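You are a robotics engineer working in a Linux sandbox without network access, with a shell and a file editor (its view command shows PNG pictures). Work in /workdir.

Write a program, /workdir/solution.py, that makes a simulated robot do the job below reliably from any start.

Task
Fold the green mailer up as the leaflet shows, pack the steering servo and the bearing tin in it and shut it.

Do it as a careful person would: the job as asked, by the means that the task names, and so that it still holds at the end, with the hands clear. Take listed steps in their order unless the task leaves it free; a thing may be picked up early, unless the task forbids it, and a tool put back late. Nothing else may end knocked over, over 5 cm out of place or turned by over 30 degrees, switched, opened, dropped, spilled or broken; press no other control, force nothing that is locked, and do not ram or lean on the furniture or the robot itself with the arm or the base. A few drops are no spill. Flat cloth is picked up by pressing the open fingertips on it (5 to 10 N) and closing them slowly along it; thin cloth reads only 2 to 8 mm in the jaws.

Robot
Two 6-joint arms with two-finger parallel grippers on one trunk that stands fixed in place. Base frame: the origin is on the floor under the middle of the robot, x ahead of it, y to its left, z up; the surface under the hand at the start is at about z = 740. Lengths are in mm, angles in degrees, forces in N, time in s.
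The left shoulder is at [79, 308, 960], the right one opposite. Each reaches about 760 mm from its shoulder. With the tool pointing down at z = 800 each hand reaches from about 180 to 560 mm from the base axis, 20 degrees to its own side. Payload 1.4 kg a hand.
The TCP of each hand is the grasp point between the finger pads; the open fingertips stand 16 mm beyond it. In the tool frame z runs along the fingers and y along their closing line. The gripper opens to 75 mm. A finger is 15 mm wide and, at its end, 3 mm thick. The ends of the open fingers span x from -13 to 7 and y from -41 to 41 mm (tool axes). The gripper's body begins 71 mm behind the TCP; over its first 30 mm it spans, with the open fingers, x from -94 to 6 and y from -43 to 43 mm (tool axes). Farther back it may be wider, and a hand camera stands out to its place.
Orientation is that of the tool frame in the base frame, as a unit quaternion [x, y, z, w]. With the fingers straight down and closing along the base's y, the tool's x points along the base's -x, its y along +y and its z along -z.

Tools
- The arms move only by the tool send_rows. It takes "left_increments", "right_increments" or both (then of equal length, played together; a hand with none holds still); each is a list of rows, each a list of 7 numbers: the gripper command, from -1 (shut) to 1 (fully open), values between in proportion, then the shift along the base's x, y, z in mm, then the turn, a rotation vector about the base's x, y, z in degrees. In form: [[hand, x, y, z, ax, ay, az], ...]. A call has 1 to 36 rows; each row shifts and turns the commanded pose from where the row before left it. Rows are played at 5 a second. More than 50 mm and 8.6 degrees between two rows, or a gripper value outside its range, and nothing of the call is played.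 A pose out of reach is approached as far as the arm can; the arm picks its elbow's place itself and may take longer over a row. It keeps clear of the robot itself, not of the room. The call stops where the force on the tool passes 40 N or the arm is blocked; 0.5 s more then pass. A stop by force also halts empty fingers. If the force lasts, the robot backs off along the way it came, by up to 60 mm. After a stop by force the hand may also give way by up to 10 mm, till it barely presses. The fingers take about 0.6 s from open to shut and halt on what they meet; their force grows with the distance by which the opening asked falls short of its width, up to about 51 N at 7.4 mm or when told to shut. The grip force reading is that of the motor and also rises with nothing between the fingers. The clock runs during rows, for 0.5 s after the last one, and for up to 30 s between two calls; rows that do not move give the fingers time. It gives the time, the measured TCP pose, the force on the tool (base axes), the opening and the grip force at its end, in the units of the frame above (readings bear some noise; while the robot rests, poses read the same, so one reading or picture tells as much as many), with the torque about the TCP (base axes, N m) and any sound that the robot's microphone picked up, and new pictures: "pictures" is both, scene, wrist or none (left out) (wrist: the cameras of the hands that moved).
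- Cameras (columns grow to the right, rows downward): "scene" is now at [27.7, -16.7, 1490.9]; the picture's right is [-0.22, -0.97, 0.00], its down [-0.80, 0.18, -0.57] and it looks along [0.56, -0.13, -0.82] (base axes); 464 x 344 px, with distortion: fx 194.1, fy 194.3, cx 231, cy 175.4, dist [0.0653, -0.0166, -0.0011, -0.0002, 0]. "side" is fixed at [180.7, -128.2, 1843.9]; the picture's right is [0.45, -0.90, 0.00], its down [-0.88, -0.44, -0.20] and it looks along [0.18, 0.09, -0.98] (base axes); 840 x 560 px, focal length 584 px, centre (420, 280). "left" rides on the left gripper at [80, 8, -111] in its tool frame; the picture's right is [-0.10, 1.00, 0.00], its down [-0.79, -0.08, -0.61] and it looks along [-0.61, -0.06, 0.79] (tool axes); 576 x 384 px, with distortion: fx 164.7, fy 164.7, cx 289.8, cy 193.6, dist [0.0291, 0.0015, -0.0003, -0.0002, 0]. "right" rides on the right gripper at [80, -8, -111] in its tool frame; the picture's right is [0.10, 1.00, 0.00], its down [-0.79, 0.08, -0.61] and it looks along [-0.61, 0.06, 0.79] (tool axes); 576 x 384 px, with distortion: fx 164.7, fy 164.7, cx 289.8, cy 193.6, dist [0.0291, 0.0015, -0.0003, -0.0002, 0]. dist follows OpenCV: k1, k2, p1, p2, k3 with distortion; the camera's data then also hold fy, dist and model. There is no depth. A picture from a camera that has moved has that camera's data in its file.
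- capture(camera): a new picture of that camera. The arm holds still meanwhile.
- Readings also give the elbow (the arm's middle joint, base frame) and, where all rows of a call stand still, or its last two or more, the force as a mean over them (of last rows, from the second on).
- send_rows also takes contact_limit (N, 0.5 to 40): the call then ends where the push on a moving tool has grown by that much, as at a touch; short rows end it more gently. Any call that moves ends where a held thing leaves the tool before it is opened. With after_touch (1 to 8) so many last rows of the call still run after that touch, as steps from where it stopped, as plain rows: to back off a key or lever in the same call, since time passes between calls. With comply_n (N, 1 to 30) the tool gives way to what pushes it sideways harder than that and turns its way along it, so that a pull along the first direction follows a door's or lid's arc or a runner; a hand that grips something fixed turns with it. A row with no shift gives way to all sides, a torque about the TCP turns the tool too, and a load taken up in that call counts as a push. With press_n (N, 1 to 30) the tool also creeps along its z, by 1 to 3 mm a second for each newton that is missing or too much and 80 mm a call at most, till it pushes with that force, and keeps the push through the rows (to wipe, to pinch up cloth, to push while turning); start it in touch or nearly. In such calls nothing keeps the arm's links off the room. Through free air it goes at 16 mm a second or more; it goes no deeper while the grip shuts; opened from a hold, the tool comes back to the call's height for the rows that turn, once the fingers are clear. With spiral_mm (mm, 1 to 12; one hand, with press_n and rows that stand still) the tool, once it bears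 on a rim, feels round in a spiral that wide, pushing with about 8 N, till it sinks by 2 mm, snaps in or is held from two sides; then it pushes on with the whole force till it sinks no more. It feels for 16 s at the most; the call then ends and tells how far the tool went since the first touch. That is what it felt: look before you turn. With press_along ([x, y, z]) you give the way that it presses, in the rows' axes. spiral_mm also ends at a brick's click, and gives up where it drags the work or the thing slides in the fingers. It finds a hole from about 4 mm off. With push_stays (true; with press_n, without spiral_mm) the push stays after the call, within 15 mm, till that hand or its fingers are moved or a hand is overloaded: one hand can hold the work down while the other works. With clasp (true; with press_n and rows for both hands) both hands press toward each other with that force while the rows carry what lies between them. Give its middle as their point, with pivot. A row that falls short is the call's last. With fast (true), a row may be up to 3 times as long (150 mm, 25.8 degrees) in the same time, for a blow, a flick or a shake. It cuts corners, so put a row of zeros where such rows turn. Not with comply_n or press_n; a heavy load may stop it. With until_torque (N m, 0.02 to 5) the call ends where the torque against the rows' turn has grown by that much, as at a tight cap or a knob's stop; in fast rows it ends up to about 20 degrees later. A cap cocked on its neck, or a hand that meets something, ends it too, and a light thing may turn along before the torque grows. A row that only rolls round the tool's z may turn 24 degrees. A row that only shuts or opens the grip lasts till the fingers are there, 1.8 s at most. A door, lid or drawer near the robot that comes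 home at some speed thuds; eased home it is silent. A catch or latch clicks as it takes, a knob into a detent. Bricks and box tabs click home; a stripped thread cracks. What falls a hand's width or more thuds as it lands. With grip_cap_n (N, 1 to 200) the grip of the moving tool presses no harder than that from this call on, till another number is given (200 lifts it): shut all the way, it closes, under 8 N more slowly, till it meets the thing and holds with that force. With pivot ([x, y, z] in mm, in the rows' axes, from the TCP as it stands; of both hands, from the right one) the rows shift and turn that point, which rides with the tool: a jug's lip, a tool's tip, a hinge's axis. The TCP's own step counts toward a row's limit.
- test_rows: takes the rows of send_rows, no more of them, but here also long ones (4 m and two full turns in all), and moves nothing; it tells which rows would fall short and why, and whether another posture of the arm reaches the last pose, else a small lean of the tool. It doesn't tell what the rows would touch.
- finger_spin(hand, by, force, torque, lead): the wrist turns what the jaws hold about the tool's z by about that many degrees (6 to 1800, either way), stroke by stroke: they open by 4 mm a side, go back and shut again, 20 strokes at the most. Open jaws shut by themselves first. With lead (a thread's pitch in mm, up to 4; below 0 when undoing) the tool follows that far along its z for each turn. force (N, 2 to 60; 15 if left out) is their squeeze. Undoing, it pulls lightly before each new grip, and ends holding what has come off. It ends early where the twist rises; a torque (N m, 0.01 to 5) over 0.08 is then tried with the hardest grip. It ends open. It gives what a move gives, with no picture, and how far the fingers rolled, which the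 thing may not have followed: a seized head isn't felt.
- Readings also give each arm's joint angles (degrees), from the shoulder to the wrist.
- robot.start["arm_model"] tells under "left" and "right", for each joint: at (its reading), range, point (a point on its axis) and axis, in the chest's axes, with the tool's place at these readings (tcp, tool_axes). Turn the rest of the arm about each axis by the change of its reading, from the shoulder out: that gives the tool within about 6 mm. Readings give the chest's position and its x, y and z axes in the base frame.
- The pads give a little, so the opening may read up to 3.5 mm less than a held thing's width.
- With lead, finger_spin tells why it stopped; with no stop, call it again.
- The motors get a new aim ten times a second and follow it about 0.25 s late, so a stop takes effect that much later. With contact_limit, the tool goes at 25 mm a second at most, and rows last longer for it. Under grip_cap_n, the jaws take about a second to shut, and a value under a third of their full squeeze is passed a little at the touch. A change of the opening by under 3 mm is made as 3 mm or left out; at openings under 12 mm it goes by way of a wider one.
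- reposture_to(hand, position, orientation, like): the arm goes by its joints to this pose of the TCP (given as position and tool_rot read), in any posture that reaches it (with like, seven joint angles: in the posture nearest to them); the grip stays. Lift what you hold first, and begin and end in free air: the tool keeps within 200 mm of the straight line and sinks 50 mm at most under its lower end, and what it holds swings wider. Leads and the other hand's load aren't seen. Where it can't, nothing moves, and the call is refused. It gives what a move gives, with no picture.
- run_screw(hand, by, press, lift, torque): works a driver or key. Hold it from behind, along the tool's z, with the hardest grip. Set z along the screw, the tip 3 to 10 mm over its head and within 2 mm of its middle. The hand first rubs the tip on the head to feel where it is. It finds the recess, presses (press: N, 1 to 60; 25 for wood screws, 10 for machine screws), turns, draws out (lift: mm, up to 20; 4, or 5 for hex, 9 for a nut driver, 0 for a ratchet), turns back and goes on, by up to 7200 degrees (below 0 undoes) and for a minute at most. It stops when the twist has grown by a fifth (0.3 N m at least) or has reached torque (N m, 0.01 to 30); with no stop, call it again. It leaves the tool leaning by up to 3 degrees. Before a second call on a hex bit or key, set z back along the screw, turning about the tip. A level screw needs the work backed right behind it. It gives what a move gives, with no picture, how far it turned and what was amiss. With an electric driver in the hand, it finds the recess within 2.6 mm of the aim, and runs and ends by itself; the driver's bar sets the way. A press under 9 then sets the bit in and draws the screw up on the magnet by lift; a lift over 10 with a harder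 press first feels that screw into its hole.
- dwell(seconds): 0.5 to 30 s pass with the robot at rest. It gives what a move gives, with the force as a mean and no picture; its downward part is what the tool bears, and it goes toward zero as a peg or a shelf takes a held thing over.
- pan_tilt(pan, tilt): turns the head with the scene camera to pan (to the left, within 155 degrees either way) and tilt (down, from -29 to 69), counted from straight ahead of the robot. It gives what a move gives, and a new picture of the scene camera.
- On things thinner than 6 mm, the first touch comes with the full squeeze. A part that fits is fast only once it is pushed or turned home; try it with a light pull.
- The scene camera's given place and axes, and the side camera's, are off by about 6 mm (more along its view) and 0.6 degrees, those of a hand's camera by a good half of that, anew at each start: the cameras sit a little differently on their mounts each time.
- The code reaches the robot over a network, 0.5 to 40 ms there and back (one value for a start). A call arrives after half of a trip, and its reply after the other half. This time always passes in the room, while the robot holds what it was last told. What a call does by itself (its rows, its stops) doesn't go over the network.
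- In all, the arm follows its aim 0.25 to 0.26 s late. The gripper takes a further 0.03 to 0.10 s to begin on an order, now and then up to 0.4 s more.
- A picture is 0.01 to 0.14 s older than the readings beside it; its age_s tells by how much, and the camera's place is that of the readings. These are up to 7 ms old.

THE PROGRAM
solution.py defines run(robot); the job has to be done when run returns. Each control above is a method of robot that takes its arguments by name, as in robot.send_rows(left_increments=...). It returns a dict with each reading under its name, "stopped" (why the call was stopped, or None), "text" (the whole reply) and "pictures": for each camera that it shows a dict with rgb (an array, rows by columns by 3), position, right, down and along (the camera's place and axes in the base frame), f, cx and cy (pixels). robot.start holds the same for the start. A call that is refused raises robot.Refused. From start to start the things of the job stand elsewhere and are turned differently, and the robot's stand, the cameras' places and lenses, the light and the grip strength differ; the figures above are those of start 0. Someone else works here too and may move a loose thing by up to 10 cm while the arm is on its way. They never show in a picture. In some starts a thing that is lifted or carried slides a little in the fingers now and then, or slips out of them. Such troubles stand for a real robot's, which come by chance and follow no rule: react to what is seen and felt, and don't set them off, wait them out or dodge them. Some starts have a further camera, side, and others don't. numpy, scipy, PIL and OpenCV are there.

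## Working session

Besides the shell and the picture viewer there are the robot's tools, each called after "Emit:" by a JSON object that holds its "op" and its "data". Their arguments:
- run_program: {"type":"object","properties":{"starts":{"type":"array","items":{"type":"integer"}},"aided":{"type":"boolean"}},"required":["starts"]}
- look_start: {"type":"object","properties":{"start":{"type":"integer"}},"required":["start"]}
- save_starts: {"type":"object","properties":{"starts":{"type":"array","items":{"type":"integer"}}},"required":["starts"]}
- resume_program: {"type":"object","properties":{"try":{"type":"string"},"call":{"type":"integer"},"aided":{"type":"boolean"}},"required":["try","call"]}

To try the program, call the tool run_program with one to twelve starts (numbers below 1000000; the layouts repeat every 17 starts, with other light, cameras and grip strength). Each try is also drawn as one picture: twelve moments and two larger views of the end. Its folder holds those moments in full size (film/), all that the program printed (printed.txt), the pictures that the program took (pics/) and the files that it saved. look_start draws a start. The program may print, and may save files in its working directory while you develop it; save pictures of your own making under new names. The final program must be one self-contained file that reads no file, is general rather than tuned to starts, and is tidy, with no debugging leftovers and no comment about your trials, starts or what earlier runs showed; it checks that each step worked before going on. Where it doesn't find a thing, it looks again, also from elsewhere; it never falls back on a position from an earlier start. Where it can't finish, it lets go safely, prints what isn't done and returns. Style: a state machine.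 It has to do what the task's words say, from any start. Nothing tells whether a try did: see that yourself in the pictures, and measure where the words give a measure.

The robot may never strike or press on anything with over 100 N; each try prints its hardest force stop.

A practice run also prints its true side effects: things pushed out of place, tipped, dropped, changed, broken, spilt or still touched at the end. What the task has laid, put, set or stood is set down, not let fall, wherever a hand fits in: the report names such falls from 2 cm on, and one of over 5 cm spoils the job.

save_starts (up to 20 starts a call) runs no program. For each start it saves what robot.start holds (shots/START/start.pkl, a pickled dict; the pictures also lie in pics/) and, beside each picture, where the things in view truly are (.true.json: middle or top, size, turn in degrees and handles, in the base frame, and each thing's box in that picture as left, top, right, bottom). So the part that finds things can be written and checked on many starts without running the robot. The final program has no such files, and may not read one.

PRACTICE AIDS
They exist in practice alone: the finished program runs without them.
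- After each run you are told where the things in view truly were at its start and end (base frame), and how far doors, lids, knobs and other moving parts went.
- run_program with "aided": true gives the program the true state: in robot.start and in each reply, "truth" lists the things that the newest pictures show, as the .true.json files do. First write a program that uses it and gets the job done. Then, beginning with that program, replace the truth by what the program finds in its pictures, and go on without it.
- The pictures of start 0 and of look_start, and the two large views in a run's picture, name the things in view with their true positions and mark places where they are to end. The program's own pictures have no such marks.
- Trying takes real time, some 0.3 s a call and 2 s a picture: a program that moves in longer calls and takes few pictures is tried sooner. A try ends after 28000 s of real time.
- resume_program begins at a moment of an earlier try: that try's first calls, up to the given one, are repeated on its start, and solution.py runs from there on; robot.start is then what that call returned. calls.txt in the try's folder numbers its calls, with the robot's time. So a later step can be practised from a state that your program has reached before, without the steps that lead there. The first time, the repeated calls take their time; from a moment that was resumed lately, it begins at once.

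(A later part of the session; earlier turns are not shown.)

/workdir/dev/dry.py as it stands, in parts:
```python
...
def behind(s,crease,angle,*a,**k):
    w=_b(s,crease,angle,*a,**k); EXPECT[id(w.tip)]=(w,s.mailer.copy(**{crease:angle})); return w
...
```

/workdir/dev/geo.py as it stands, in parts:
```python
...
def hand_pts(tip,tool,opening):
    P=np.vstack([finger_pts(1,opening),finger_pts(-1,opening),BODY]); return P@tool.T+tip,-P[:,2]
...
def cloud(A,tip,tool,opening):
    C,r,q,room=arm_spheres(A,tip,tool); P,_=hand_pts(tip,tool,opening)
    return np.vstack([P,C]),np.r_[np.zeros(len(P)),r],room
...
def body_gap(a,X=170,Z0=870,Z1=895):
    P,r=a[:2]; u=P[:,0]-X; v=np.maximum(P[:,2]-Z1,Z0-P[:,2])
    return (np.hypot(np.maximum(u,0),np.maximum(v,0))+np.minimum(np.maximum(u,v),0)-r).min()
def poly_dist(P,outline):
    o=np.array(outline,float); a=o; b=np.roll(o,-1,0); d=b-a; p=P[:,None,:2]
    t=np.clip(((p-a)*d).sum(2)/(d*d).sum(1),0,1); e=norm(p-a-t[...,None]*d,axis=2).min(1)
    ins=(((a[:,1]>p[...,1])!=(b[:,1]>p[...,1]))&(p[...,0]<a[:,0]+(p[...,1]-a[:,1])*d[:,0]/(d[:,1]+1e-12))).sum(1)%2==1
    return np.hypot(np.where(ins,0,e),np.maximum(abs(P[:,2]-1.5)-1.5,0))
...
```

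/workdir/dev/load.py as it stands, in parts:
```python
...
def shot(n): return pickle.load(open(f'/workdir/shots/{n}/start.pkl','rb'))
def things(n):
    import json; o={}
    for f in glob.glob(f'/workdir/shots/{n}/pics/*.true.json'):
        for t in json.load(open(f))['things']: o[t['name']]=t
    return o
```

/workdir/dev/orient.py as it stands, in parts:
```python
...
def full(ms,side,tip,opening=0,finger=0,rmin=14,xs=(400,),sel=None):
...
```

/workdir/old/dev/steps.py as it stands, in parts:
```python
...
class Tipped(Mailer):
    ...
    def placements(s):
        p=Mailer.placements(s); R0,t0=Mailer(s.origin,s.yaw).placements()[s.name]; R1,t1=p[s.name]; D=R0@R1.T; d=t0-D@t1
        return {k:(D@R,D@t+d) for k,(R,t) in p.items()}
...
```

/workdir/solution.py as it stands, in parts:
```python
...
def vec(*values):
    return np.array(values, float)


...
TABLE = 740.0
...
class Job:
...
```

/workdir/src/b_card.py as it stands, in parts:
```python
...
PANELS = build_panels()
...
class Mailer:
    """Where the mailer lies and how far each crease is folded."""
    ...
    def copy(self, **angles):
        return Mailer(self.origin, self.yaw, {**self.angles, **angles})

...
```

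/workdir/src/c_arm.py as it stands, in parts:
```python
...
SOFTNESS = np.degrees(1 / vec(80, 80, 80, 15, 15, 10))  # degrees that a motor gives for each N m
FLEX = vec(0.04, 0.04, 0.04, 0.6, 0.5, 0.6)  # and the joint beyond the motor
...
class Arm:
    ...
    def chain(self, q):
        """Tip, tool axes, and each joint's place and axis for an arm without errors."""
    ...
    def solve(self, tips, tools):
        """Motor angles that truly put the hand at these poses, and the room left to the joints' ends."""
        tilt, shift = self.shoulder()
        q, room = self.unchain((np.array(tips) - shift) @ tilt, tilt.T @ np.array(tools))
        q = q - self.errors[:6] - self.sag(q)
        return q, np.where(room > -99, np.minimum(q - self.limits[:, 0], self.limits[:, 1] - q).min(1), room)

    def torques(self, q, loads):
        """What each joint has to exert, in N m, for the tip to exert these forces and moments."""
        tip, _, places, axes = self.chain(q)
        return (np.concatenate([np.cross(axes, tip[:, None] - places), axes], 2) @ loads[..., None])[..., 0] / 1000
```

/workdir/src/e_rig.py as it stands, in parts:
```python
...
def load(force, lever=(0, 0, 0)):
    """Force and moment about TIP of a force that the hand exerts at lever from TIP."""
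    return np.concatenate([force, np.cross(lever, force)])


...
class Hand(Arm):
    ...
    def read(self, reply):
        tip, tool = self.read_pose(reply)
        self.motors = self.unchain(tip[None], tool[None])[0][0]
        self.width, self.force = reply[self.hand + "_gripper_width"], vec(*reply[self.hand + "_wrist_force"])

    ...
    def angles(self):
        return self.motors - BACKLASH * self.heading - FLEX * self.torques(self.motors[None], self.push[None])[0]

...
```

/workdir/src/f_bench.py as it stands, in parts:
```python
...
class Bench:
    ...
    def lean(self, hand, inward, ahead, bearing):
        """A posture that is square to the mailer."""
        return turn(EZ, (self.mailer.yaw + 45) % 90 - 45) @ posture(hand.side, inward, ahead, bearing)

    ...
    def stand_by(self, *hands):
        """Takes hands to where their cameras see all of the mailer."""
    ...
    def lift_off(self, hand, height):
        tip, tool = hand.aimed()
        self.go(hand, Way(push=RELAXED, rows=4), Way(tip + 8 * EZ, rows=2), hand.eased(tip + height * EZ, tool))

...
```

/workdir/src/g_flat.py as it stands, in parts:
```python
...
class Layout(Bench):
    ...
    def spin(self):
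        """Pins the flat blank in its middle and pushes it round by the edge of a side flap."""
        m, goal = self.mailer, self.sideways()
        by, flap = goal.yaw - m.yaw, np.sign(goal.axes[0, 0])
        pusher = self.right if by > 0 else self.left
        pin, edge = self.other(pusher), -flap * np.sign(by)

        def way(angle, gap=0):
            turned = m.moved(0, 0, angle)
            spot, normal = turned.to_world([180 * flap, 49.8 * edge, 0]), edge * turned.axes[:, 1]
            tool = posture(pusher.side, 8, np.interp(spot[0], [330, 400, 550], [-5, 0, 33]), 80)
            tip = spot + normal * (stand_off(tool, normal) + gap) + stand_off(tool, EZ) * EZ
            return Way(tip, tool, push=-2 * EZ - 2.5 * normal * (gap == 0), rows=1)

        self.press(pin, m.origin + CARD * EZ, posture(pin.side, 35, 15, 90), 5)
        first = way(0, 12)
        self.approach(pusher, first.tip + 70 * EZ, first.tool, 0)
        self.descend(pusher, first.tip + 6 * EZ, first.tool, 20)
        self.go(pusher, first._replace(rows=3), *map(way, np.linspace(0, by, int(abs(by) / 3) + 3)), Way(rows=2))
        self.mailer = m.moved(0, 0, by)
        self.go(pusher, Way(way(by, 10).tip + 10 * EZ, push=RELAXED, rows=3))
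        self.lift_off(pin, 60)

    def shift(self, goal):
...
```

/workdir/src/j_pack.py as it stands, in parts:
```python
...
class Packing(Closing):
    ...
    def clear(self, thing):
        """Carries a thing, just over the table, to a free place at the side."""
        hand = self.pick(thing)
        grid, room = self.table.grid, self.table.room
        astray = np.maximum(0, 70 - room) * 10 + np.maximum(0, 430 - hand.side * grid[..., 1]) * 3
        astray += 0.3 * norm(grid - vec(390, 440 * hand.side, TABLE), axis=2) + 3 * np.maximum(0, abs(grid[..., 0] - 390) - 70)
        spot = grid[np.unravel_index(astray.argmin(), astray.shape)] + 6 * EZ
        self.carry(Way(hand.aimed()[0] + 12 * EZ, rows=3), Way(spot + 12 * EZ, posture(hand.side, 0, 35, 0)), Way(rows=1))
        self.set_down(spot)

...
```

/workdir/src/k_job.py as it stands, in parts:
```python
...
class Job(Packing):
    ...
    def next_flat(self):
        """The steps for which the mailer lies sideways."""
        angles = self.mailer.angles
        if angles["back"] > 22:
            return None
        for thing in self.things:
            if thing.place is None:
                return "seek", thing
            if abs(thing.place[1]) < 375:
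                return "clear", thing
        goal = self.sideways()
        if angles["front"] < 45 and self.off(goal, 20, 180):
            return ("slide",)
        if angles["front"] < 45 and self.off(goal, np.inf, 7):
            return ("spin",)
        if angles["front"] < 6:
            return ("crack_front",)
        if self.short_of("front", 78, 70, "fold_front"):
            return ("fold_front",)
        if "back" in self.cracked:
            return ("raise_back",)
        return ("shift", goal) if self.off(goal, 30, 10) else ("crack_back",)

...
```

```bash
cd /workdir; cat dev/harness.py dev/dry.py dev/mk.py dev/lg.py dev/sheet.py dev/geo.py dev/load.py
```

```text
# ---- dev harness
import pickle,base64,zlib,traceback,sys,io,types
np.set_printoptions(precision=1,suppress=True,linewidth=170)
LOG=[]
def say(*a): LOG.append(' '.join(map(str,a)))
def fmt(v): return '('+','.join('%.0f'%x for x in v)+')'
class Tap:
    def __init__(s,robot):
        s.r=robot; s.start=robot.start; s.Refused=robot.Refused; s.n=0; s.log=[]; s.truth={}; s.gauge=None; s.obs=[]; s.eat(robot.start,'start',{})
    def eat(s,r,name,k):
        for x in r.get('truth') or []: s.truth[x['name']]=dict(x,n=s.n)
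        st=[f for f in traceback.extract_stack() if f.name not in('f','eat','go','move','play','take','<listcomp>','run','dev_step','step','<module>') and 'solution' in f.filename]
        s.log.append(dict(n=s.n,name=name,at='>'.join(f.name for f in st[-3:]),r={a:b for a,b in r.items() if a not in('pictures','text','arm_model')},rows=len(k.get('left_increments') or k.get('right_increments') or [])))
    def __getattr__(s,name):
        if name.startswith('__'): raise AttributeError(name)
        def f(**k):
            r=getattr(s.r,name)(**k); s.n+=1; s.eat(r,name,k)
            if r.get('heard'): say('    %d heard'%s.n,r['heard'])
            if r.get('stopped'): say('    %d'%s.n,s.log[-1]['at'],r['stopped'][8:80])
            return r
        return f
    def true_mailer(s):
        m=s.truth['green mailer']; o=Mailer([*m['centre'][:2],740],m['yaw'])
        for n,t in s.truth.items():
            if 'now' in t:
                w=n[13:].replace('wall top','top').replace(' wall','').replace('lid wing','wing').replace(' flap','').split()
                o.angles['_'.join(w[1:])+w[0][0].upper() if w[0] in('left','right') else w[0]]=t['now']
        return o
class _U(pickle.Unpickler):
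    def find_class(s,mod,name): return globals()[name] if mod=='sol' else super().find_class(mod,name)
def ab(c): return c.replace('front_ear','fe').replace('back_ear','be').replace('outer','o').replace('inner','i').replace('wing','w').replace('top','t')
def compare(job,tag=''):
    tap=job.rig.robot; m=job.mailer; last=tap.__dict__.setdefault('last',{})
    if 'green mailer' not in tap.truth: return say('   ',tag,fmt(m.origin),'%.0f'%m.yaw,' '.join('%s=%.0f'%(ab(c),a) for c,a in m.angles.items() if abs(a)>3))
    t=tap.true_mailer()
    if tap.gauge is None: tap.gauge=(m.origin-t.origin,wrap(m.yaw-t.yaw),t.origin); say('    gauge',tap.gauge[0],'%.1f'%tap.gauge[1])
    e=m.origin-tap.gauge[0]-tap.gauge[2]-turn(EZ,tap.gauge[1])@(t.origin-tap.gauge[2]); out=''
    for c in CREASES:
        if abs(t.angles[c]-last.get(c,0))>2.5 or abs(m.angles[c]-t.angles[c])>5: out+=' %s=%.0f(%+.0f)'%(ab(c),t.angles[c],m.angles[c]-t.angles[c]); last[c]=t.angles[c]
    tl=tap.truth['green mailer']['tilt']
    say('   ',tag,fmt(m.origin[:2]),'%.0f'%m.yaw,'e'+fmt(e[:2]),'%.1f'%(wrap(m.yaw-t.yaw)-tap.gauge[1]),('TILT%.0f'%tl if tl>1 else '')+out)
def rep(job,tag,*hands):
    tap=job.rig.robot; m=job.mailer; out=''; last=tap.__dict__.setdefault('last',{})
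    for h in hands:
        tap.capture(camera=h.hand); tip,tool=h.now()
        out+=' %s%s e%s r%s F%s w%.0f'%(h.mark,fmt(m.to_own(tip)),fmt((tip-h.aimed()[0])@m.axes),fmt(to_rotvec(tool@h.aimed()[1].T)@m.axes),fmt(h.force@m.axes),h.width)
    t=tap.true_mailer()
    for c in CREASES:
        if abs(t.angles[c]-last.get(c,0))>1.5: out+=' %s=%.0f'%(ab(c),t.angles[c]); last[c]=t.angles[c]
    say('     ',tap.n,tag,out,fmt(t.origin[:2]),'%.0f'%t.yaw,'t%.0f'%tap.truth['green mailer']['tilt'])
STOP=lambda job: False
TRACE=()
def install():
    mod=types.ModuleType('sol'); sys.modules['sol']=mod
    for c in (Job,Rig,Hand,Mailer,Way,Thing,Table): c.__module__='sol'; setattr(mod,c.__name__,c)
    obs,spot,conf,go=Bench.observe,Thing.spot,Bench.confirm,Bench.go
    survey,look=Rig.survey,Rig.look
    def noted(f,cam):
        def g(rig,*a):
            v=f(rig,*a); v.n=rig.robot.n; rig.robot.obs.append(('view',v.n,cam or a[0].hand,v.position,v.axes)); return v
        return g
    Rig.survey,Rig.look=noted(survey,'scene'),noted(look,None)
    def observe(job,hands,*earlier):
        guess=[job.mailer.copy(),*earlier]; tap=job.rig.robot
        try: return obs(job,hands,*earlier)
        finally:
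            tap.obs.append(('observe',tap.n,len(hands)+1,[(g.origin,g.yaw,g.angles) for g in guess],dict(tap.truth),tap.gauge)); compare(job)
    def confirm(job,hand):
        m=job.mailer; job.rig.robot.obs.append(('confirm',job.rig.robot.n+1,(m.origin,m.yaw,dict(m.angles)))); conf(job,hand)
    def spot_(th,view,around,span,*a):
        ok=spot(th,view,around,span,*a); t=TAP.truth.get(th.name)
        TAP.obs.append(('spot',view.n,th.name,around,span,t,TAP.gauge))
        if span!=130 or not ok: say('    spot',view.n,th.name[:5],span,'%.2f'%th.match,fmt(th.place[:2]) if ok else None,('e'+fmt((th.place-t['centre']-(TAP.gauge or [0])[0])[:2])+' %.0f'%((th.yaw-t['yaw']+90)%180-90)*(not th.round)) if ok and t else '')
        return ok
    def go_(job,hand,*w,**o):
        go(job,hand,*w,**o); f=sys._getframe(1)
        if f.f_code.co_name in TRACE: rep(job,'%s:%d'%(f.f_code.co_name,f.f_lineno-f.f_code.co_firstlineno),hand)
    Bench.observe,Bench.confirm,Thing.spot,Bench.go=observe,confirm,spot_,go_
def dev_step(job):
    tap=job.rig.robot; name=job.state[0]; job.rig.robot=None
    pickle.dump(zlib.compress(pickle.dumps((tap.n,tap.truth,tap.gauge,job))),open('ck_%04d_%s.pkl'%(tap.n,name),'wb')) if job.table else None; job.rig.robot=tap
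    if name!='inspect': say(tap.n,name,*[getattr(a,'hand',None) or getattr(a,'name',None) or '' for a in job.state[1:]])
    job.state=job.step(*job.state)
    if name=='learn' and job.table: say('    table',job.table.near,job.table.far); compare(job)
def run(robot):
    global TAP,print
    TAP=tap=Tap(robot); install(); real=print; print=lambda *a:say('  !!',tap.n,*a)
    try:
        if RES:
            tap.n,tap.truth,tap.gauge,job=_U(io.BytesIO(zlib.decompress(base64.b64decode(RES)))).load(); job.rig.robot=tap; tap.log[0]['n']=tap.n
            tap.last=dict(tap.true_mailer().angles) if tap.truth else {}
        else: job=Job(tap)
        if 'experiment' in globals(): experiment(job)
        else:
            while job.state[0] not in('done','give_up') and not STOP(job): dev_step(job)
            if job.state[0] not in('done','give_up'): job.state,keep=('finished',)+job.state,job.state; job.state=keep; job.rig.robot=None; pickle.dump(zlib.compress(pickle.dumps((tap.n,tap.truth,tap.gauge,job))),open('ck_%04d_end.pkl'%tap.n,'wb'))
            say(tap.n,'END',job.state[:2] if job.state[0]=='give_up' else job.state[0])
    except Exception: say(traceback.format_exc())
    finally:
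        pickle.dump(tap.log,open('log.pkl','wb')); pickle.dump(tap.obs,open('obs.pkl','wb')); open('log.txt','w').write('\n'.join(LOG)+'\n'); real(LOG[-1][-300:])
"""dry.py layouts [last-state]: kinematic run of the whole state machine; prints tight gaps"""
import traceback
exec(open('/workdir/dev/load.py').read()); exec(open('/workdir/dev/geo.py').read())
NEAR={6:260,9:245,10:305,12:305,4:255,7:230}; FAR={0:710,5:585,14:590,16:585,13:630,3:630}
found={}; EXPECT={}; LOW={}
_b=Bench.behind
def behind(s,crease,angle,*a,**k):
    w=_b(s,crease,angle,*a,**k); EXPECT[id(w.tip)]=(w,s.mailer.copy(**{crease:angle})); return w
Bench.behind=behind
_c=cradle
def cradle(m,*a):
    w=_c(m,*a); EXPECT[id(w.tip)]=(w,m.copy()); return w
def where():
    st=[f for f in traceback.extract_stack() if '/src/' in f.filename and f.name not in('go','step','run')]; return '>'.join(f.name for f in st[:3])+':%d'%st[min(2,len(st)-1)].lineno
def dry_move(self,paths,pace=30,swing=7,**o):
    tr={h:h.trace(w,pace,swing) for h,w in paths.items()}; n=max(len(t[0]) for t in tr.values()); W=where(); m=JOB.mailer
    ms=None
    for h,ways in paths.items():
        if any(id(w.tip) in EXPECT for w in ways):
            ms=[];cur=m
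            for i,w in enumerate(ways):
                cur=EXPECT.get(id(w.tip),(0,cur))[1]; ms+=[cur]*(len(h.trace(ways[:i+1],pace,swing)[0])-len(ms))
    free=ms or not any(abs(t[2]).max()>0 for t in tr.values()) or 'withdraw' in W or 'park' in W or 'stand_by' in W
    def note(k,v,i):
        lim=45 if k=='pair' else 25 if 'body' in k else 5 if '.J' in k else -1 if 'tip' in k else 10
        if v<lim and v<found.get((W,k),(1e9,))[0]: found[W,k]=(v,i,n,N)
    for i in range(n):
        cl={}
        if ms: m=ms[min(i,len(ms)-1)]
        for h in self.hands:
            q,op,pu=[a[min(i,len(a)-1)] for a in tr[h]] if h in tr else (h.aim,h.opening,h.push)
            tip,tool=[a[0] for a in h.pose(q[None])]
            qc=q+(SOFTNESS+FLEX)*h.torques(q[None],pu[None])[0]; tc,Rc=[a[0] for a in h.chain(qc[None])[:2]]
            cl[h]=cloud(h,tc,Rc,op); s=h.mark
            if h not in tr: continue
            rm=np.minimum(qc-h.limits[:,0],h.limits[:,1]-qc); note(s+'.J%d'%(rm.argmin()+1),rm.min(),i); note(s+'.body',body_gap(cl[h]),i)
            c=cloud(h,tip,tool,op); hh=np.r_[hand_pts(tip,tool,op)[1],np.full(11,300)]
            note(s+'.table',((c[0][:,2]-c[1]-740)[hh>25]).min(),i)
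            if JOB.table: note(s+'.leaflet',(JOB.table.far+.2*(c[0][:,2]-740)-c[0][:,0]-c[1])[(abs(c[0][:,1])<300)&(c[0][:,2]<1050)].min(initial=99),i)
            for th in JOB.things:
                if th.place is not None and 'pack' not in W and 'clear' not in W and not JOB.is_packed(th): note(s+'.'+th.name[:5],(np.hypot(np.maximum(norm(c[0][:,:2]-th.place[:2],axis=1)-28,0),np.maximum(c[0][:,2]-760,0))-c[1]).min(),i)
            lo=c[0][c[0][:,2]-c[1]<768]
            if len(lo): k=W.split('>')[0].split(':')[0]; LOW[k]=max(LOW.get(k,(0,0)),tuple(abs(lo[abs(lo[:,1]).argmax()][1::-1]).round()))
            if m and free:
              for nm,(R_,t) in m.placements().items():
                if all(abs(m.angles[k])<1 for k in lineage(nm)): continue
                d=poly_dist((c[0]-t)@R_,PANELS[nm][3])-c[1]; note(s+'.'+nm,d[hh>25].min(),i)
                if any(k in W for k in('approach','withdraw','stand_by','park','pack')): note(s+'.tip-'+nm,d[hh<=25].min()-8,i)
        note('pair',pair_gap(*cl.values()),i)
    for h,t in tr.items():
        h.aim,h.opening,h.push=t[0][-1],t[1][-1],t[2][-1]; h.motors=h.aim+FLEX*h.torques(h.aim[None],h.push[None])[0]; h.heading=np.zeros(6)
        h.width=JOB.load[1].width if JOB.load else max(h.opening,3)
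    self.heard='click, click'
Rig.move=dry_move; Rig.settle=Rig.wait=Rig.look=Rig.survey=lambda *a,**k:None
Bench.confirm=lambda *a:None; Bench.observe=lambda job,hands,*e: job.stand_by(*hands)
def spot(th,*a): return True
Thing.spot=spot
def learn(job):
    T=things(N); job.park(*job.hands); t=T['green mailer']; job.mailer=Mailer([*t['centre'][:2],740],t['yaw'])
    for th in job.things: th.place=vec(*T[th.name]['centre'][:2],740); th.yaw=T[th.name]['yaw']
    job.table=tb=Table.__new__(Table); tb.near=NEAR.get(N,190); tb.far=FAR.get(N,700); tb.grid=level_grid(*FIELD,740,5); tb.room=np.full(tb.grid.shape[:2],99.)
Job.learn=learn
def recover(job): return ('give_up',)
Job.recover=recover
class Fake:
    Refused=KeyError
for N in eval(sys.argv[1]):
    f=Fake(); f.start=shot(N); JOB=Job(f); seq=[]
    while JOB.state[0] not in('done','give_up',*sys.argv[2:]):
        if JOB.state[0]!='inspect': seq.append(JOB.state[0])
        JOB.state=JOB.step(*JOB.state)
    print(N,' '.join(seq),JOB.state[0])
by={}
for (W,k),(v,i,n,N) in found.items(): by.setdefault(W,[]).append('%s %.0f@%d/%d#%d'%(k,v,i,n,N))
for W,l in by.items(): print(' ',W,'; '.join(l))
print({k:tuple(map(int,v)) for k,v in LOW.items() if v[0]>250})
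"""mk.py [-r run call] [-x 'python code' | -f file] | final : builds solution.py"""
import sys,glob,pickle,base64
a=sys.argv[1:]; files=sorted(glob.glob('/workdir/src/*.py'))
if a==['final']: open('/workdir/solution.py','w').write(''.join(open(f).read() for f in files)); sys.exit()
pre='RES=None\n'; post=''
if '-r' in a:
    i=a.index('-r'); f=sorted(glob.glob('/workdir/runs/%s*/ck_%04d_*'%(a[i+1].zfill(3),int(a[i+2]))))[0]; print(f)
    pre='RES=%r\n'%base64.b64encode(pickle.load(open(f,'rb')))
if '-f' in a: post+=open(a[a.index('-f')+1]).read()
if '-x' in a: post+=a[a.index('-x')+1]+'\n'
open('/workdir/solution.py','w').write(''.join(open(f).read() for f in files if 'z_run' not in f)+pre+open('/workdir/dev/harness.py').read()+post)
"""lg.py run hand first last"""
import sys,glob,pickle,numpy as np
L=pickle.load(open(glob.glob('/workdir/runs/%03d_*'%int(sys.argv[1]))[0]+'/log.pkl','rb')); h=sys.argv[2]
for l in L:
    r=l['r']
    if int(sys.argv[3])<=l['n']<=int(sys.argv[4]) and h+'_position' in r: print(l['n'],l['name'][:4],r['time'],r[h+'_position'],'F',r[h+'_wrist_force'],'T',r[h+'_wrist_torque'],'w',r[h+'_gripper_width'],'g',r[h+'_grasp_force'],{k:v for k,v in r.items() if 'sound' in k or 'hear' in k},(r['stopped'] or '')[:50])
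"""sheet.py run cam idx,idx.. [x0 y0 x1 y1 scale cols gamma]"""
import sys,glob,pickle,cv2,numpy as np
d=glob.glob('/workdir/runs/%03d_*'%int(sys.argv[1]))[0]
L=pickle.load(open(d+'/log.pkl','rb'))
a=sys.argv[4:]
L={l.get('n',i):l for i,l in enumerate(L)}
ims=[]
for it in sys.argv[3].split(','):
  rng=range(int(it.split('-')[0]),int(it.split('-')[-1])+1)
  for i in rng:
    for cam in sys.argv[2].split(','):
        p=L[i]['r'].get('pictures',{}).get(cam) if i in L else None
        if p is None: continue
        im=p['rgb'][...,::-1]
        if a: x0,y0,x1,y1=map(int,a[:4]); im=im[y0:y1,x0:x1]
        s=float(a[4]) if len(a)>4 else 1
        g=float(a[6]) if len(a)>6 else .7
        im=cv2.resize((255*(im/255.)**g).astype('uint8'),None,fx=s,fy=s,interpolation=cv2.INTER_CUBIC if s>=1 else cv2.INTER_AREA)
        cv2.putText(im,f"{i} {cam[0]} {L[i]['tag']}",(4,16),0,.55,(0,0,255),2); ims.append(im)
n=int(a[5]) if len(a)>5 else 3
H=max(i.shape[0] for i in ims); W=max(i.shape[1] for i in ims)
ims=[np.pad(i,((0,H-i.shape[0]),(0,W-i.shape[1]),(0,0))) for i in ims]
ims+=[0*ims[0]]*(-len(ims)%n)
cv2.imwrite('/workdir/tmp/a.png',np.vstack([np.hstack(ims[i:i+n]) for i in range(0,len(ims),n)]))
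# dev-only geometry: hand shape, clearances
from scipy.spatial import cKDTree
def finger_pts(sgn,opening):
    o=[]
    for h in np.r_[0:24:4,24:66:7]:
        th=np.interp(h,[0,20,40,62],[3,7,13,22]); x0=np.interp(h,[0,45,62],[-6,-49,-87]); x1=np.interp(h,[0,20],[6,9])
        for x in np.linspace(x0,x1,max(3,int((x1-x0)/8))):
            for y in(0,th): o.append((x,sgn*(opening/2+y),-h))
    return np.array(o)
def boxpts(lo,hi,p=14):
    g=np.stack(np.meshgrid(*[np.linspace(a,b,max(2,int((b-a)/p)+1)) for a,b in zip(lo,hi)]),-1).reshape(-1,3)
    return g[((g==lo)|(g==hi)).any(1)]
BODY=np.vstack([boxpts((-93,-45,-100),(7,45,-70)),[(-43+29*np.cos(a),29*np.sin(a),-h) for a in np.arange(0,6.28,.52) for h in range(100,170,16)],boxpts((66,-22,-158),(108,22,-114)),boxpts((-10,-10,-150),(66,10,-135))])
def hand_pts(tip,tool,opening):
    P=np.vstack([finger_pts(1,opening),finger_pts(-1,opening),BODY]); return P@tool.T+tip,-P[:,2]
def arm_spheres(A,tip,tool):
    q,room=A.unchain(tip[None],tool[None]); P=A.chain(q)[2][0]
    C=[P[5],P[4],P[3],(P[3]+P[4])/2]+[P[2]+(P[3]-P[2])*t for t in np.arange(0,1,.15)]
    return np.array(C),np.array([32,36,40,36]+[45]*7),q[0],room[0]
def cloud(A,tip,tool,opening):
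    C,r,q,room=arm_spheres(A,tip,tool); P,_=hand_pts(tip,tool,opening)
    return np.vstack([P,C]),np.r_[np.zeros(len(P)),r],room
def pair_gap(a,b):
    n=11; d=cKDTree(a[0][:-n]).query(b[0][:-n])[0].min()
    d=min(d,(norm(a[0][-n:,None]-b[0],axis=2)-a[1][-n:,None]-b[1]).min(),(norm(b[0][-n:,None]-a[0],axis=2)-b[1][-n:,None]-a[1]).min()); return d
def body_gap(a,X=170,Z0=870,Z1=895):
    P,r=a[:2]; u=P[:,0]-X; v=np.maximum(P[:,2]-Z1,Z0-P[:,2])
    return (np.hypot(np.maximum(u,0),np.maximum(v,0))+np.minimum(np.maximum(u,v),0)-r).min()
def poly_dist(P,outline):
    o=np.array(outline,float); a=o; b=np.roll(o,-1,0); d=b-a; p=P[:,None,:2]
    t=np.clip(((p-a)*d).sum(2)/(d*d).sum(1),0,1); e=norm(p-a-t[...,None]*d,axis=2).min(1)
    ins=(((a[:,1]>p[...,1])!=(b[:,1]>p[...,1]))&(p[...,0]<a[:,0]+(p[...,1]-a[:,1])*d[:,0]/(d[:,1]+1e-12))).sum(1)%2==1
    return np.hypot(np.where(ins,0,e),np.maximum(abs(P[:,2]-1.5)-1.5,0))
def card_gaps(m,P,r=0):
    return {n:(poly_dist((P-t)@R,PANELS[n][3])-r).min() for n,(R,t) in m.placements().items()}
import glob,pickle,sys,time
for f in sorted(glob.glob('/workdir/src/*.py')): exec(compile(open(f).read(),f,'exec'))
np.set_printoptions(precision=1,suppress=True,linewidth=170)
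def shot(n): return pickle.load(open(f'/workdir/shots/{n}/start.pkl','rb'))
def things(n):
    import json; o={}
    for f in glob.glob(f'/workdir/shots/{n}/pics/*.true.json'):
        for t in json.load(open(f))['things']: o[t['name']]=t
    return o
```

View /workdir/start0/pics/000_side.png

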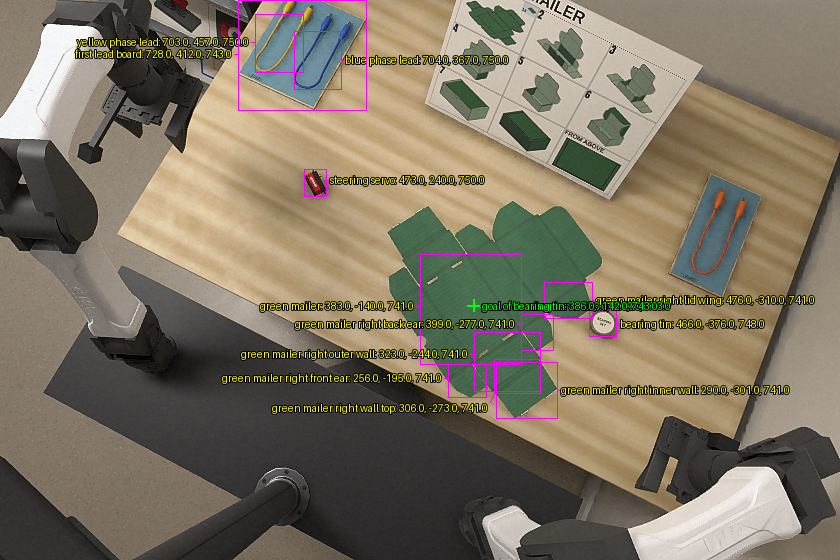

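```bash
cd /workdir; grep -n "def raise_back" -A22 old/dev/steps.py; ls old/dev; ls runs/052_start15 | head -20
```

```text
cam.py
dry.py
e1.py
e2.py
e3.py
e4.py
e5.py
fit0.py
geo.py
harness.py
kin.py
lg.py
lib0.py
lib1.py
load.py
mk.py
orient.py
plan.py
replay.py
sheet.py
steps.py
x1.py
x10.py
x11.py
x12.py
x13.py
x14.py
x15.py
x16.py
x17.py
x18.py
x19.py
x2.py
x20.py
x21.py
x22.py
x23.py
x24.py
x25.py
x3.py
x4.py
x5.py
x6.py
x7.py
x8.py
x9.py
calls.txt
ck_493_forked.pkl
ck_520_shut.pkl
film
film.png
log.pkl
pics
printed.txt
solution.py
```

```bash
cd /workdir; grep -n "raise" old/dev/*.py | head; grep -n "def raise_lid" -A25 old/dev/*.py | cut -c1-220 | head -60
```

```text
old/dev/harness.py:14:        if name.startswith('__'): raise AttributeError(name)
old/dev/steps.py:66:    rig.move({A:arc(job,'back','tuck',10*sg,232,tl,np.arange(9,top+1,3))+[Way(rows=2)]}); rep(job,'raised',A)
old/dev/steps.py:214:    else: raise Trouble('no click')
old/dev/steps.py:224:        if 'left the tool' not in str(e): raise
```

```bash
cd /workdir; cat old/dev/lib1.py | cut -c1-220 | head -70; cat tmp/p4.py
```

```text
DRY=False; EXPECT={}
def expect(w,m): EXPECT[id(w)]=(w,m); return w
def lean(self, hand, ahead, inward, bearing):
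    return turn(EZ, self.mailer.yaw + 90) @ posture(hand.side, np.tan(np.radians(ahead)), np.tan(np.radians(inward)), bearing)
def press_down(self, spots, force, opening=0):
    rig = self.rig
    rig.move({h: [eased(h,vec(*h.aimed()[0][:2],max(h.aimed()[0][2],p[2]+85)),h.aimed()[1]),eased(h,p + 85 * EZ, tool)._replace(opening=opening)] for h, (p, tool) in spots.items()}, pace=45)
    rig.move({h: [Way(p + 8 * EZ, tool, rows=5), Way(rows=1)] for h, (p, tool) in spots.items()})
    rig.settle(list(spots), 2.5)
    rig.move({h: [Way(p, rows=2), Way(push=-force * EZ), Way(rows=1)] for h, (p, tool) in spots.items()})
def lift_off(self, *hands, height=80):
    self.rig.move({h: [Way(push=np.zeros(3), rows=4), Way(h.aimed()[0] + 10 * EZ, rows=2), Way(h.aimed()[0] + height * EZ)] for h in hands})
def drag(self, spots, goal, force=9):
    m = self.mailer
    press_down(self, spots, force)
    rows = int(max(norm(goal.origin - m.origin) / 10, abs(goal.yaw - m.yaw) / 4)) + 2
    poses = [Mailer(m.origin + s * (goal.origin - m.origin), m.yaw + s * (goal.yaw - m.yaw)) for s in np.linspace(0, 1, rows)]
    paths = {}
    for h, (p, tool) in spots.items():
        line = [pose.to_world(m.to_own(p)) for pose in poses]
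        paths[h] = [Way(b, push=force * (0.55 * unit(b - a) - EZ), rows=1) for a, b in zip(line, line[1:])]
        paths[h].insert(0, Way(push=paths[h][0].push, rows=2))
    self.rig.move(paths)
    lift_off(self, *spots)
    self.mailer = Mailer(goal.origin, goal.yaw, m.angles)
def refit(self, hands, creases=(), tag=''):
    views=[self.rig.look(h) for h in hands]
    old=self.mailer; self.mailer=m=track(old,views,creases); t=self.rig.robot.true_mailer()
    print('  fit',tag,'moved',fmt(m.origin-old.origin),'%.1f'%(m.yaw-old.yaw),'err',fmt(m.origin-t.origin),'%.1f'%(m.yaw-t.yaw),' '.join('%s %.0f>%.1f(%.1f)'%(c,old.angles[c],m.angles[c],t.angles[c]) for c in creases))
def on(self, panel, x, y, z=0, **angles):
    rot, shift = self.mailer.copy(**angles).placements()[panel]
    return rot @ vec(x, y, z) + shift
def cheat(job):
    tap=job.rig.robot; tap.capture(camera='scene'); t=tap.true_mailer(); job.mailer=Mailer(t.origin+vec(-7,4,.4),t.yaw,t.angles)
def finger(tool,d,opening):
    "shift from the trailing finger's pad to TIP"
    return tool[:,1]*np.sign(tool[:,1]@d)*opening/2
def crease_of(m,name):
    rot,shift=m.placements()[PANELS[name][0]]; return rot@vec(*PANELS[name][1],CARD/2)+shift, rot@PANELS[name][2]
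LENGTH=dict(front=175,back=175,lid=158,tuck=149,outer=109,top=102,inner=102,front_ear=54,back_ear=54,wing=94)
def resist(name,a):
    return LENGTH[name.rstrip('RL')]*1.3*np.radians(.45*a+4)
def stand_off(tool,n):
    return 6*abs(tool[:,0]@n)+3*abs(tool[:,1]@n)
def arc(job,crease,panel,x,y,tool,angles,gain=1,gap=0):
    m=job.mailer; P,axis=crease_of(m,crease); ws=[]
    for a in angles:
        rot,shift=m.copy(**{crease:a}).placements()[panel]; c=rot@vec(x,y,0)+shift; n=rot[:,2]
        t=tool(a) if callable(tool) else tool
        r=np.cross(c-P,n)@axis; tip=c-n*(stand_off(t,n)+gap); tip[2]=max(tip[2],TABLE+1+stand_off(t,EZ))
        ws.append(expect(Way(tip,t,push=gain*n*resist(crease,a)/r,rows=1),m.copy(**{crease:a})))
    return ws
def rep(job,t,*hands):
    tap=job.rig.robot; m=job.mailer; out=''
    for h in hands:
        tap.capture(camera=h.hand); tip,tool=h.now()
        out+=' %s%s e%s r%s F%s w%.0f'%(h.hand[0].upper(),fmt(m.to_own(tip)),fmt((tip-h.aimed()[0])@m.axes),fmt(to_rotvec(tool@h.aimed()[1].T)@m.axes),fmt(h.force@m.axes),h.width)
    if not hands: tap.capture(camera='scene')
    print(tap.n,t,out,'|',tap.ang())
def eased(h,tip,tool):
    out=unit((tip-h.points[0])*vec(1,1,0))
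    for a in range(0,45,4):
        t=turn(np.cross(out,EZ),a)@tool
        if h.reaches([Way(tip,t)],7): return Way(tip,t)
    return Way(tip,tool)
def goto(job,h,tip,tool,opening,high=100,back=40):
    p0,t0=h.aimed(); q=tip-back*tool[:,2]; z=max(TABLE+high,q[2])
    job.rig.move({h:[eased(h,vec(*p0[:2],max(z,p0[2])),t0),eased(h,vec(*q[:2],z),tool)._replace(opening=opening),Way(q,tool),Way(tip,rows=4),Way(rows=1)]},pace=40); job.rig.settle([h])
exec(open('/workdir/dev/load.py').read()); exec(open('/workdir/dev/geo.py').read())
s=shot(15); L,R=Hand('left',s),Hand('right',s)
def ev(h,tip,tool,push=(0,0,0),op=0):
    q,room=h.solve([tip],[tool]); qc=q+(SOFTNESS+FLEX)*h.torques(q,load(push)[None]); tc,Rc=[a[0] for a in h.chain(qc)[:2]]
    c=cloud(h,tip,tool,op); hh=np.r_[hand_pts(tip,tool,op)[1],np.full(11,300)]
    low=c[0][c[0][:,2]-c[1]<772]
    return cloud(h,tc,Rc,op),room[0],(c[0][:,2]-c[1]-740)[hh>25].min(),low
print('raise_back start')
for inw,ah,be in [(52,31,-25),(52,20,-15),(50,10,0),(50,0,0),(50,20,0),(45,20,-10),(45,10,0),(45,0,0),(45,10,20),(40,10,0),(40,0,0),(50,0,20),(50,-10,20)]:
    o=''
    for x,y in((340,290),(365,290),(350,238)):
        c,room,tab,low=ev(L,vec(x,y,745),posture(1,inw,ah,be)); o+=' | body %.0f room %.0f table %.0f lowy %.0f'%(body_gap(c),room,tab,low[:,1].max())
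    print(inw,ah,be,o)
print('spin')
res=[]
for pi,pa,pb in [(45,0,50),(45,0,90),(50,15,70),(50,20,90),(50,0,20),(55,15,50),(55,0,90),(55,25,90)]:
  for ui,ub in[(0,50),(0,80),(0,30),(10,50),(10,80),(10,30)]:
    w=[999]*4
    for xc in(295,355,377):
        a,ra,ta,_=ev(L,vec(xc,0,743),posture(1,pi,pa,pb),(0,0,-5))
        for yaw in range(-90,1,15):
            spot=Mailer([xc,0,740],yaw).to_world([172,-56,2]); b,rb,tb,_=ev(R,spot,posture(-1,ui,np.interp(spot[0],[330,400,550],[-5,0,33]),ub))
            w=np.minimum(w,[pair_gap(a,b),min(body_gap(a),body_gap(b)),min(ra,rb),min(ta,tb)])
    res.append((min(w[0]-45,w[1]-25,w[2]-5,w[3]-8),pi,pa,pb,ui,ub,w))
for r in sorted(res,key=lambda r:-r[0])[:8]: print(r[1:])
```

```bash
cd /workdir; sed -n 52,72p old/dev/steps.py | cut -c1-260; cat > tmp/p5.py <<'E'
exec(open('/workdir/dev/load.py').read()); exec(open('/workdir/dev/geo.py').read())
s=shot(15); job=Job(type('F',(),dict(start=s))); h=job.left
for xc in (330,355,377):
  job.mailer=m=Mailer([xc,0,740],0); m.angles['front']=84
  for i0,i1,a0,a1,b0,b1,x,y in [(50,55,10,10,0,0,10,232),(55,60,10,10,0,0,10,232),(60,60,10,10,0,0,10,232),(52,54,31,20,-25,-15,10,232),(55,60,20,15,-15,-10,10,232),(55,62,20,20,-15,-15,10,250),(50,60,10,10,0,0,10,255),(50,55,10,10,0,0,10,262),(55,60,15,15,-10,-10,10,258)]:
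    w=np.full(5,999.)
    for a in range(9,73,7):
        f=lambda u,v:np.interp(a,[25,70],[u,v])
        way=job.behind('back',a,'tuck',x,y,job.lean(h,f(i0,i1),f(a0,a1),f(b0,b1)))
        q,room=h.solve([way.tip],[way.tool]); qc=q+(SOFTNESS+FLEX)*h.torques(q,load(way.push)[None]); tc,Rc=[k[0] for k in h.chain(qc)[:2]]
        c=cloud(h,way.tip,way.tool,0); hh=np.r_[hand_pts(way.tip,way.tool,0)[1],np.full(11,300)]
        R_,t=m.copy(back=a).placements()['tuck']; d=(poly_dist((c[0]-t)@R_,PANELS['tuck'][3])-c[1])[hh>25].min()
        low=c[0][c[0][:,2]-c[1]<768]
        w=np.minimum(w,[d,body_gap(cloud(h,tc,Rc,0)),room[0],(c[0][:,2]-c[1]-740)[hh>25].min(),-low[:,1].max(initial=0)])
    print(xc,(i0,i1,a0,a1,b0,b1,x,y),w.round())
E
python3 tmp/p5.py
```

```text
def crack_back(job,top=72):
    rig=job.rig; A,B=roles(job); m=job.mailer; sg=np.sign(m.axes[0,0])
    press_down(job,{A:(m.to_world([0,88,3]),stick(A,48,8))},18)
    p,t0=grip_front(job,B,-24*sg,depth=26,cap=200); P,axis=crease_of(m,'back')
    def way(a,f):
        q=P+turn(-axis,a)@(p-P); return Way(q,turn(-axis,.42*a)@t0,push=f*unit(np.cross(-axis,q-P)),rows=1)
    rig.move({B:[way(a,np.interp(a,[0,16,28],[0,3.5,1.2])) for a in np.arange(2,41,2.5)]+[Way(rows=2)]}); rep(job,'lifted',B,A)
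    rig.wait(5)
    rig.move({B:[way(a,0) for a in np.linspace(36,20,5)]+[Way(opening=30,rows=3)]}); q,t=B.aimed()
    tool=stick(A,55,25); hold=m.to_world([15*sg,22,3]); th=tilt(B,5,15,0)
    rig.move({B:[eased(B,q+45*EZ-15*m.axes[:,1],t)],A:[Way(push=np.zeros(3),rows=4),Way(m.to_world([0,110,70])),Way(m.to_world([-15*sg,285,70]),tool)]}); rep(job,'free',B)
    rig.move({B:[Way(hold+100*EZ,th,0),Way(hold+30*EZ),Way(hold,rows=6),Way(push=-15*EZ),Way(rows=1)],A:[Way(m.to_world([-15*sg,290,10]))]}); m.angles['back']=10; rep(job,'pressed',B,A)
    rig.settle([A]); rig.move({A:[Way(m.to_world([-15*sg,285,5])),Way(m.to_world([10*sg,238,5]),rows=5),Way(rows=1)]}); rep(job,'under',A)
    tl=lambda a: stick(A,np.interp(a,[25,70],[55,55]),np.interp(a,[25,70],[25,15]))
    rig.move({A:arc(job,'back','tuck',10*sg,232,tl,np.arange(9,top+1,3))+[Way(rows=2)]}); rep(job,'raised',A)
    rig.wait(10)
    rig.move({A:arc(job,'back','tuck',10*sg,232,tl,np.arange(top-5,26,-5),gain=0)+[Way(m.to_world([-15*sg,280,100]))]}); m.angles['back']=38; rep(job,'off',A)
    lift_off(job,B,height=100); job.park(B)
def turn_box(job,h,goal,x):
    rig=job.rig; m=job.mailer
    p,t=grip_front(job,h,x,ahead=8); own=m.to_own(p); n=int(max(abs(wrap(goal.yaw-m.yaw))/4,norm(goal.origin-m.origin)/12))+2
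330 (50, 55, 10, 10, 0, 0, 10, 232) [   0.   44.   35.   34. -243.]
330 (55, 60, 10, 10, 0, 0, 10, 232) [   0.   46.   29.   27. -313.]
330 (60, 60, 10, 10, 0, 0, 10, 232) [   0.   48.   28.   20. -326.]
330 (52, 54, 31, 20, -25, -15, 10, 232) [   0.   13.   34.   29. -250.]
330 (55, 60, 20, 15, -15, -10, 10, 232) [   0.   31.   30.   26. -335.]
330 (55, 62, 20, 20, -15, -15, 10, 250) [   7.   30.   28.   29. -256.]
330 (50, 60, 10, 10, 0, 0, 10, 255) [  13.   44.   29.   38. -258.]
330 (50, 55, 10, 10, 0, 0, 10, 262) [  19.   44.   34.   39. -262.]
330 (55, 60, 15, 15, -10, -10, 10, 258) [  16.   38.   29.   32. -259.]
355 (50, 55, 10, 10, 0, 0, 10, 232) [   0.   70.   35.   34. -243.]
355 (55, 60, 10, 10, 0, 0, 10, 232) [   0.   71.   29.   27. -313.]
355 (60, 60, 10, 10, 0, 0, 10, 232) [   0.   73.   28.   20. -326.]
355 (52, 54, 31, 20, -25, -15, 10, 232) [   0.   38.   34.   29. -250.]
355 (55, 60, 20, 15, -15, -10, 10, 232) [   0.   56.   30.   26. -335.]
355 (55, 62, 20, 20, -15, -15, 10, 250) [   7.   56.   28.   29. -256.]
355 (50, 60, 10, 10, 0, 0, 10, 255) [  13.   70.   29.   38. -258.]
355 (50, 55, 10, 10, 0, 0, 10, 262) [  19.   70.   34.   39. -262.]
355 (55, 60, 15, 15, -10, -10, 10, 258) [  16.   63.   29.   32. -259.]
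377 (50, 55, 10, 10, 0, 0, 10, 232) [   0.   92.   35.   34. -243.]
377 (55, 60, 10, 10, 0, 0, 10, 232) [   0.   93.   29.   27. -313.]
377 (60, 60, 10, 10, 0, 0, 10, 232) [   0.   95.   28.   20. -326.]
377 (52, 54, 31, 20, -25, -15, 10, 232) [   0.   60.   35.   29. -250.]
377 (55, 60, 20, 15, -15, -10, 10, 232) [   0.   78.   30.   26. -335.]
377 (55, 62, 20, 20, -15, -15, 10, 250) [   7.   78.   28.   29. -256.]
377 (50, 60, 10, 10, 0, 0, 10, 255) [  13.   92.   29.   38. -258.]
377 (50, 55, 10, 10, 0, 0, 10, 262) [  19.   92.   34.   39. -262.]
377 (55, 60, 15, 15, -10, -10, 10, 258) [  16.   85.   29.   32. -259.]
```

```bash
cd /workdir; python3 - <<'E'
import re
def sub(f,a,b):
    s=open(f).read(); assert a in s,(f,a); open(f,'w').write(s.replace(a,b))
sub('src/g_flat.py',"""push=RELAXED, rows=3))
        self.lift_off(pin, 60)""","""push=RELAXED, rows=3))
        self.stand_by(pusher)
        self.lift_off(pin, 60)""")
sub('src/k_job.py',"abs(thing.place[1]) < 375","abs(thing.place[1]) < 405")
sub('src/j_pack.py',"np.maximum(0, 430 - hand.side","np.maximum(0, 455 - hand.side")
sub('src/j_pack.py',"vec(390, 440 * hand.side, TABLE)","vec(390, 460 * hand.side, TABLE)")
E
(python3 dev/dry.py "[0,4,5]" > tmp/d1.txt 2>&1 &  python3 dev/dry.py "[7,10,16]" > tmp/d2.txt 2>&1; wait); cut -c1-330 tmp/d1.txt
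```

```text
0 learn clear clear slide spin crack_front fold_front crack_back raise_back shift fold_back shift fold_ears fold_ears make_side make_side fold_wing fold_wing pack pack crack_tuck shut done
4 learn clear clear slide spin crack_front fold_front crack_back raise_back shift fold_back shift fold_ears fold_ears make_side make_side fold_wing fold_wing pack pack crack_tuck shut done
5 learn clear clear slide spin slide crack_front fold_front crack_back raise_back shift fold_back shift fold_ears fold_ears make_side make_side fold_wing fold_wing pack pack crack_tuck shut done
  inspect>stand_by>withdraw:52 L.body -12@5/13#5; R.body -12@9/18#5; pair 3@0/23#0
  slide:76 pair 16@19/21#0
  slide>lift_off:105 pair 1@3/8#0
  spin>stand_by>withdraw:52 pair 38@4/24#0
  crack_front:32 R.body 20@0/7#5
  crack_back>grip_front:119 L.front 5@6/10#0
  raise_back:79 R.tuck 0@0/24#0
  raise_back:82 R.tuck 0@4/12#0
  fold_back:98 L.wingL 0@11/38#0; L.lid 1@26/38#4; L.leaflet 3@2/38#5
  fold_back:101 L.lid 1@5/17#0; L.wingL 0@5/17#0
  fold_ears:118 R.back_earR 6@5/31#0; R.lid 6@9/31#0; R.wingR 5@28/31#4; R.tuck 4@11/31#5; R.front_earR 6@5/31#0; L.back_earL 6@5/31#4; L.lid 6@9/31#5; L.wingL 5@28/31#4; L.tuck 4@11/31#0; L.front_earL 6@5/31#5; R.leaflet 8@1/31#5; L.leaflet 8@1/31#5
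  fold_ears:121 R.wingR 6@4/10#5; L.wingL 6@4/10#4
  make_side>press:101 R.table 7@1/6#0; L.table 7@1/6#5
  make_side>grip_front:119 L.front 2@6/10#0; R.front 2@6/10#0
  make_side>crack_side:149 R.table 7@0/14#0; L.table 7@0/14#5
  make_side>crack_side:151 L.front 2@5/6#0; R.front 2@5/6#0
  make_side>roll_side:190 R.innerR 6@4/6#0; L.innerL 6@4/6#5
  make_side>click_side:203 R.outerR 0@1/13#0; R.topR 0@4/13#0; R.innerR 1@5/13#5; R.front_earR 0@1/13#0; L.outerL 0@1/13#0; L.topL 0@4/13#0; L.innerL 1@5/13#4; L.front_earL 0@1/13#0
  make_side>click_side:210 R.outerR 3@0/6#0; R.topR 0@0/6#0; R.innerR 1@1/6#5; R.front_earR 1@0/6#0; L.outerL 3@0/6#5; L.topL 0@0/6#0; L.innerL 1@1/6#4; L.front_earL 1@0/6#5
  fold_wing>press:99 L.front 5@4/6#5; R.front 5@4/6#5
  fold_wing:32 R.wingR 10@5/7#0; L.wingL 10@5/7#0
  fold_wing:34 R.wingR 0@4/11#0; R.lid 0@3/11#0; R.tuck 0@3/11#0; L.wingL 0@4/11#0; L.lid 0@3/11#0; L.tuck 0@3/11#0
  fold_wing:37 R.lid 0@0/10#0; R.tuck 1@0/10#5; R.wingR 0@0/10#0; L.lid 0@0/10#0; L.tuck 1@0/10#5; L.wingL 0@0/10#0
  pack>set_down:66 R.wingR 7@0/4#0
  crack_tuck>grip_front:119 L.topL 10@3/10#0; L.innerL 9@3/10#5; L.front 4@6/10#0
  crack_tuck:58 R.tuck 7@8/12#5
  crack_tuck:64 R.tuck 7@3/8#5
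  shut>lower_lid:119 L.lid 5@0/10#4; L.wingL 7@0/10#4; L.tuck 9@3/6#4
  clear>pick>approach:87 R.body -2@5/11#5
  clear>pick:36 R.body 6@0/3#5
  clear>pick:46 R.body 21@0/8#5
  crack_front:31 R.body 22@12/14#5
  fold_back>approach:87 L.leaflet 7@11/14#5
  fold_ears>descend:91 R.leaflet 7@1/7#5; L.leaflet 7@1/7#5
{'clear': (499, 365), 'raise_back': (380, 354), 'fold_ears': (291, 289), 'make_side': (346, 470), 'pack': (510, 379)}
```

```bash
cd /workdir; grep -v "fold_wing:\|click_side\|crack_tuck\|fold_ears:\|grip_front" tmp/d2.txt | cut -c1-230; python3 - <<'E'
exec(open('/workdir/dev/load.py').read())
for n in range(17):
    T=things(n); print(n,*[ '%s %s %s'%(k[:5],np.round(T[k]['centre'][:2]),round(T[k]['yaw'])) for k in ('green mailer','steering servo','bearing tin')])
E
```

```text
  park>withdraw:52 R.J4 5@0/15#7
  slide:76 pair 41@23/25#7
  slide>lift_off:105 pair 32@7/8#7
  inspect>stand_by>withdraw:52 pair 30@1/23#7; L.body -12@8/16#16; R.body -12@6/14#16
  spin>stand_by>withdraw:52 pair 33@5/25#10
  crack_front:32 L.body 24@0/7#7; R.body 20@0/7#16
  raise_back:79 L.tuck 0@0/24#7; R.tuck 0@0/24#16
  raise_back:82 L.tuck 0@4/12#7; R.tuck 0@4/12#16
  fold_back:98 L.wingL 0@11/38#7; L.lid 1@26/38#7; L.leaflet 3@2/38#16
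  fold_back:101 L.lid 1@5/17#10; L.wingL 0@5/17#7
  make_side>press:101 R.table 7@1/6#10; L.table 7@1/6#10
  make_side>crack_side:149 R.table 7@0/14#10; L.table 7@0/14#10
  make_side>crack_side:151 L.front 2@5/6#10; R.front 2@5/6#10
  make_side>roll_side:190 R.innerR 6@4/6#10; L.innerL 6@4/6#10
  fold_wing>press:99 L.front 5@4/6#7; R.front 5@4/6#7
  pack>set_down:66 R.wingR 7@0/4#10
  shut>lower_lid:119 L.lid 5@0/10#16; L.wingL 7@0/10#16; L.tuck 9@3/6#7
  clear>pick>approach:87 R.body 6@5/10#16
  clear>pick:36 R.body 6@0/3#16
  clear>pick:46 R.body 20@0/8#16
  crack_front:31 R.body 23@12/14#16
  fold_back>approach:87 L.leaflet 7@11/14#16
  fold_ears>descend:91 R.leaflet 7@1/7#16; L.leaflet 7@1/7#16
{'clear': (499, 365), 'raise_back': (380, 369), 'fold_ears': (291, 289), 'make_side': (346, 470), 'pack': (510, 379)}
0 green [ 383. -140.] -120 steer [473. 240.] -125 beari [ 466. -376.] -86
1 green [347. -81.] -75 steer [400. 230.] -81 beari [ 402. -412.] -112
2 green [443. 142.] -102 steer [431. 402.] -120 beari [ 463. -229.] -66
3 green [306.  51.] -63 steer [428. 345.] -89 beari [ 385. -256.] -71
4 green [408. -49.] -134 steer [515. 274.] -80 beari [ 532. -377.] -70
5 green [265.  93.] -96 steer [334. 384.] -64 beari [ 353. -258.] -113
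6 green [451. -69.] -84 steer [493. 266.] -95 beari [ 521. -368.] -95
7 green [460. 140.] -36 steer [474. 420.] -112 beari [ 490. -228.] -78
8 green [ 407. -181.] -108 steer [484. 186.] -83 beari [ 458. -413.] -96
9 green [479.  57.] -84 steer [495. 320.] -89 beari [ 527. -296.] -124
10 green [ 473. -131.] -64 steer [536. 174.] -95 beari [ 562. -459.] -107
11 green [440. 125.] -70 steer [480. 342.] -82 beari [ 436. -275.] -84
12 green [471.   0.] -78 steer [559. 279.] -104 beari [ 525. -394.] -75
13 green [279.  63.] -78 steer [380. 336.] -76 beari [ 379. -312.] -120
14 green [299.  -6.] -118 steer [337. 376.] -106 beari [ 358. -277.] -97
15 green [364. -44.] -73 steer [481. 223.] -75 beari [ 467. -410.] -74
16 green [246. -22.] -122 steer [349. 315.] -114 beari [ 337. -327.] -58
```

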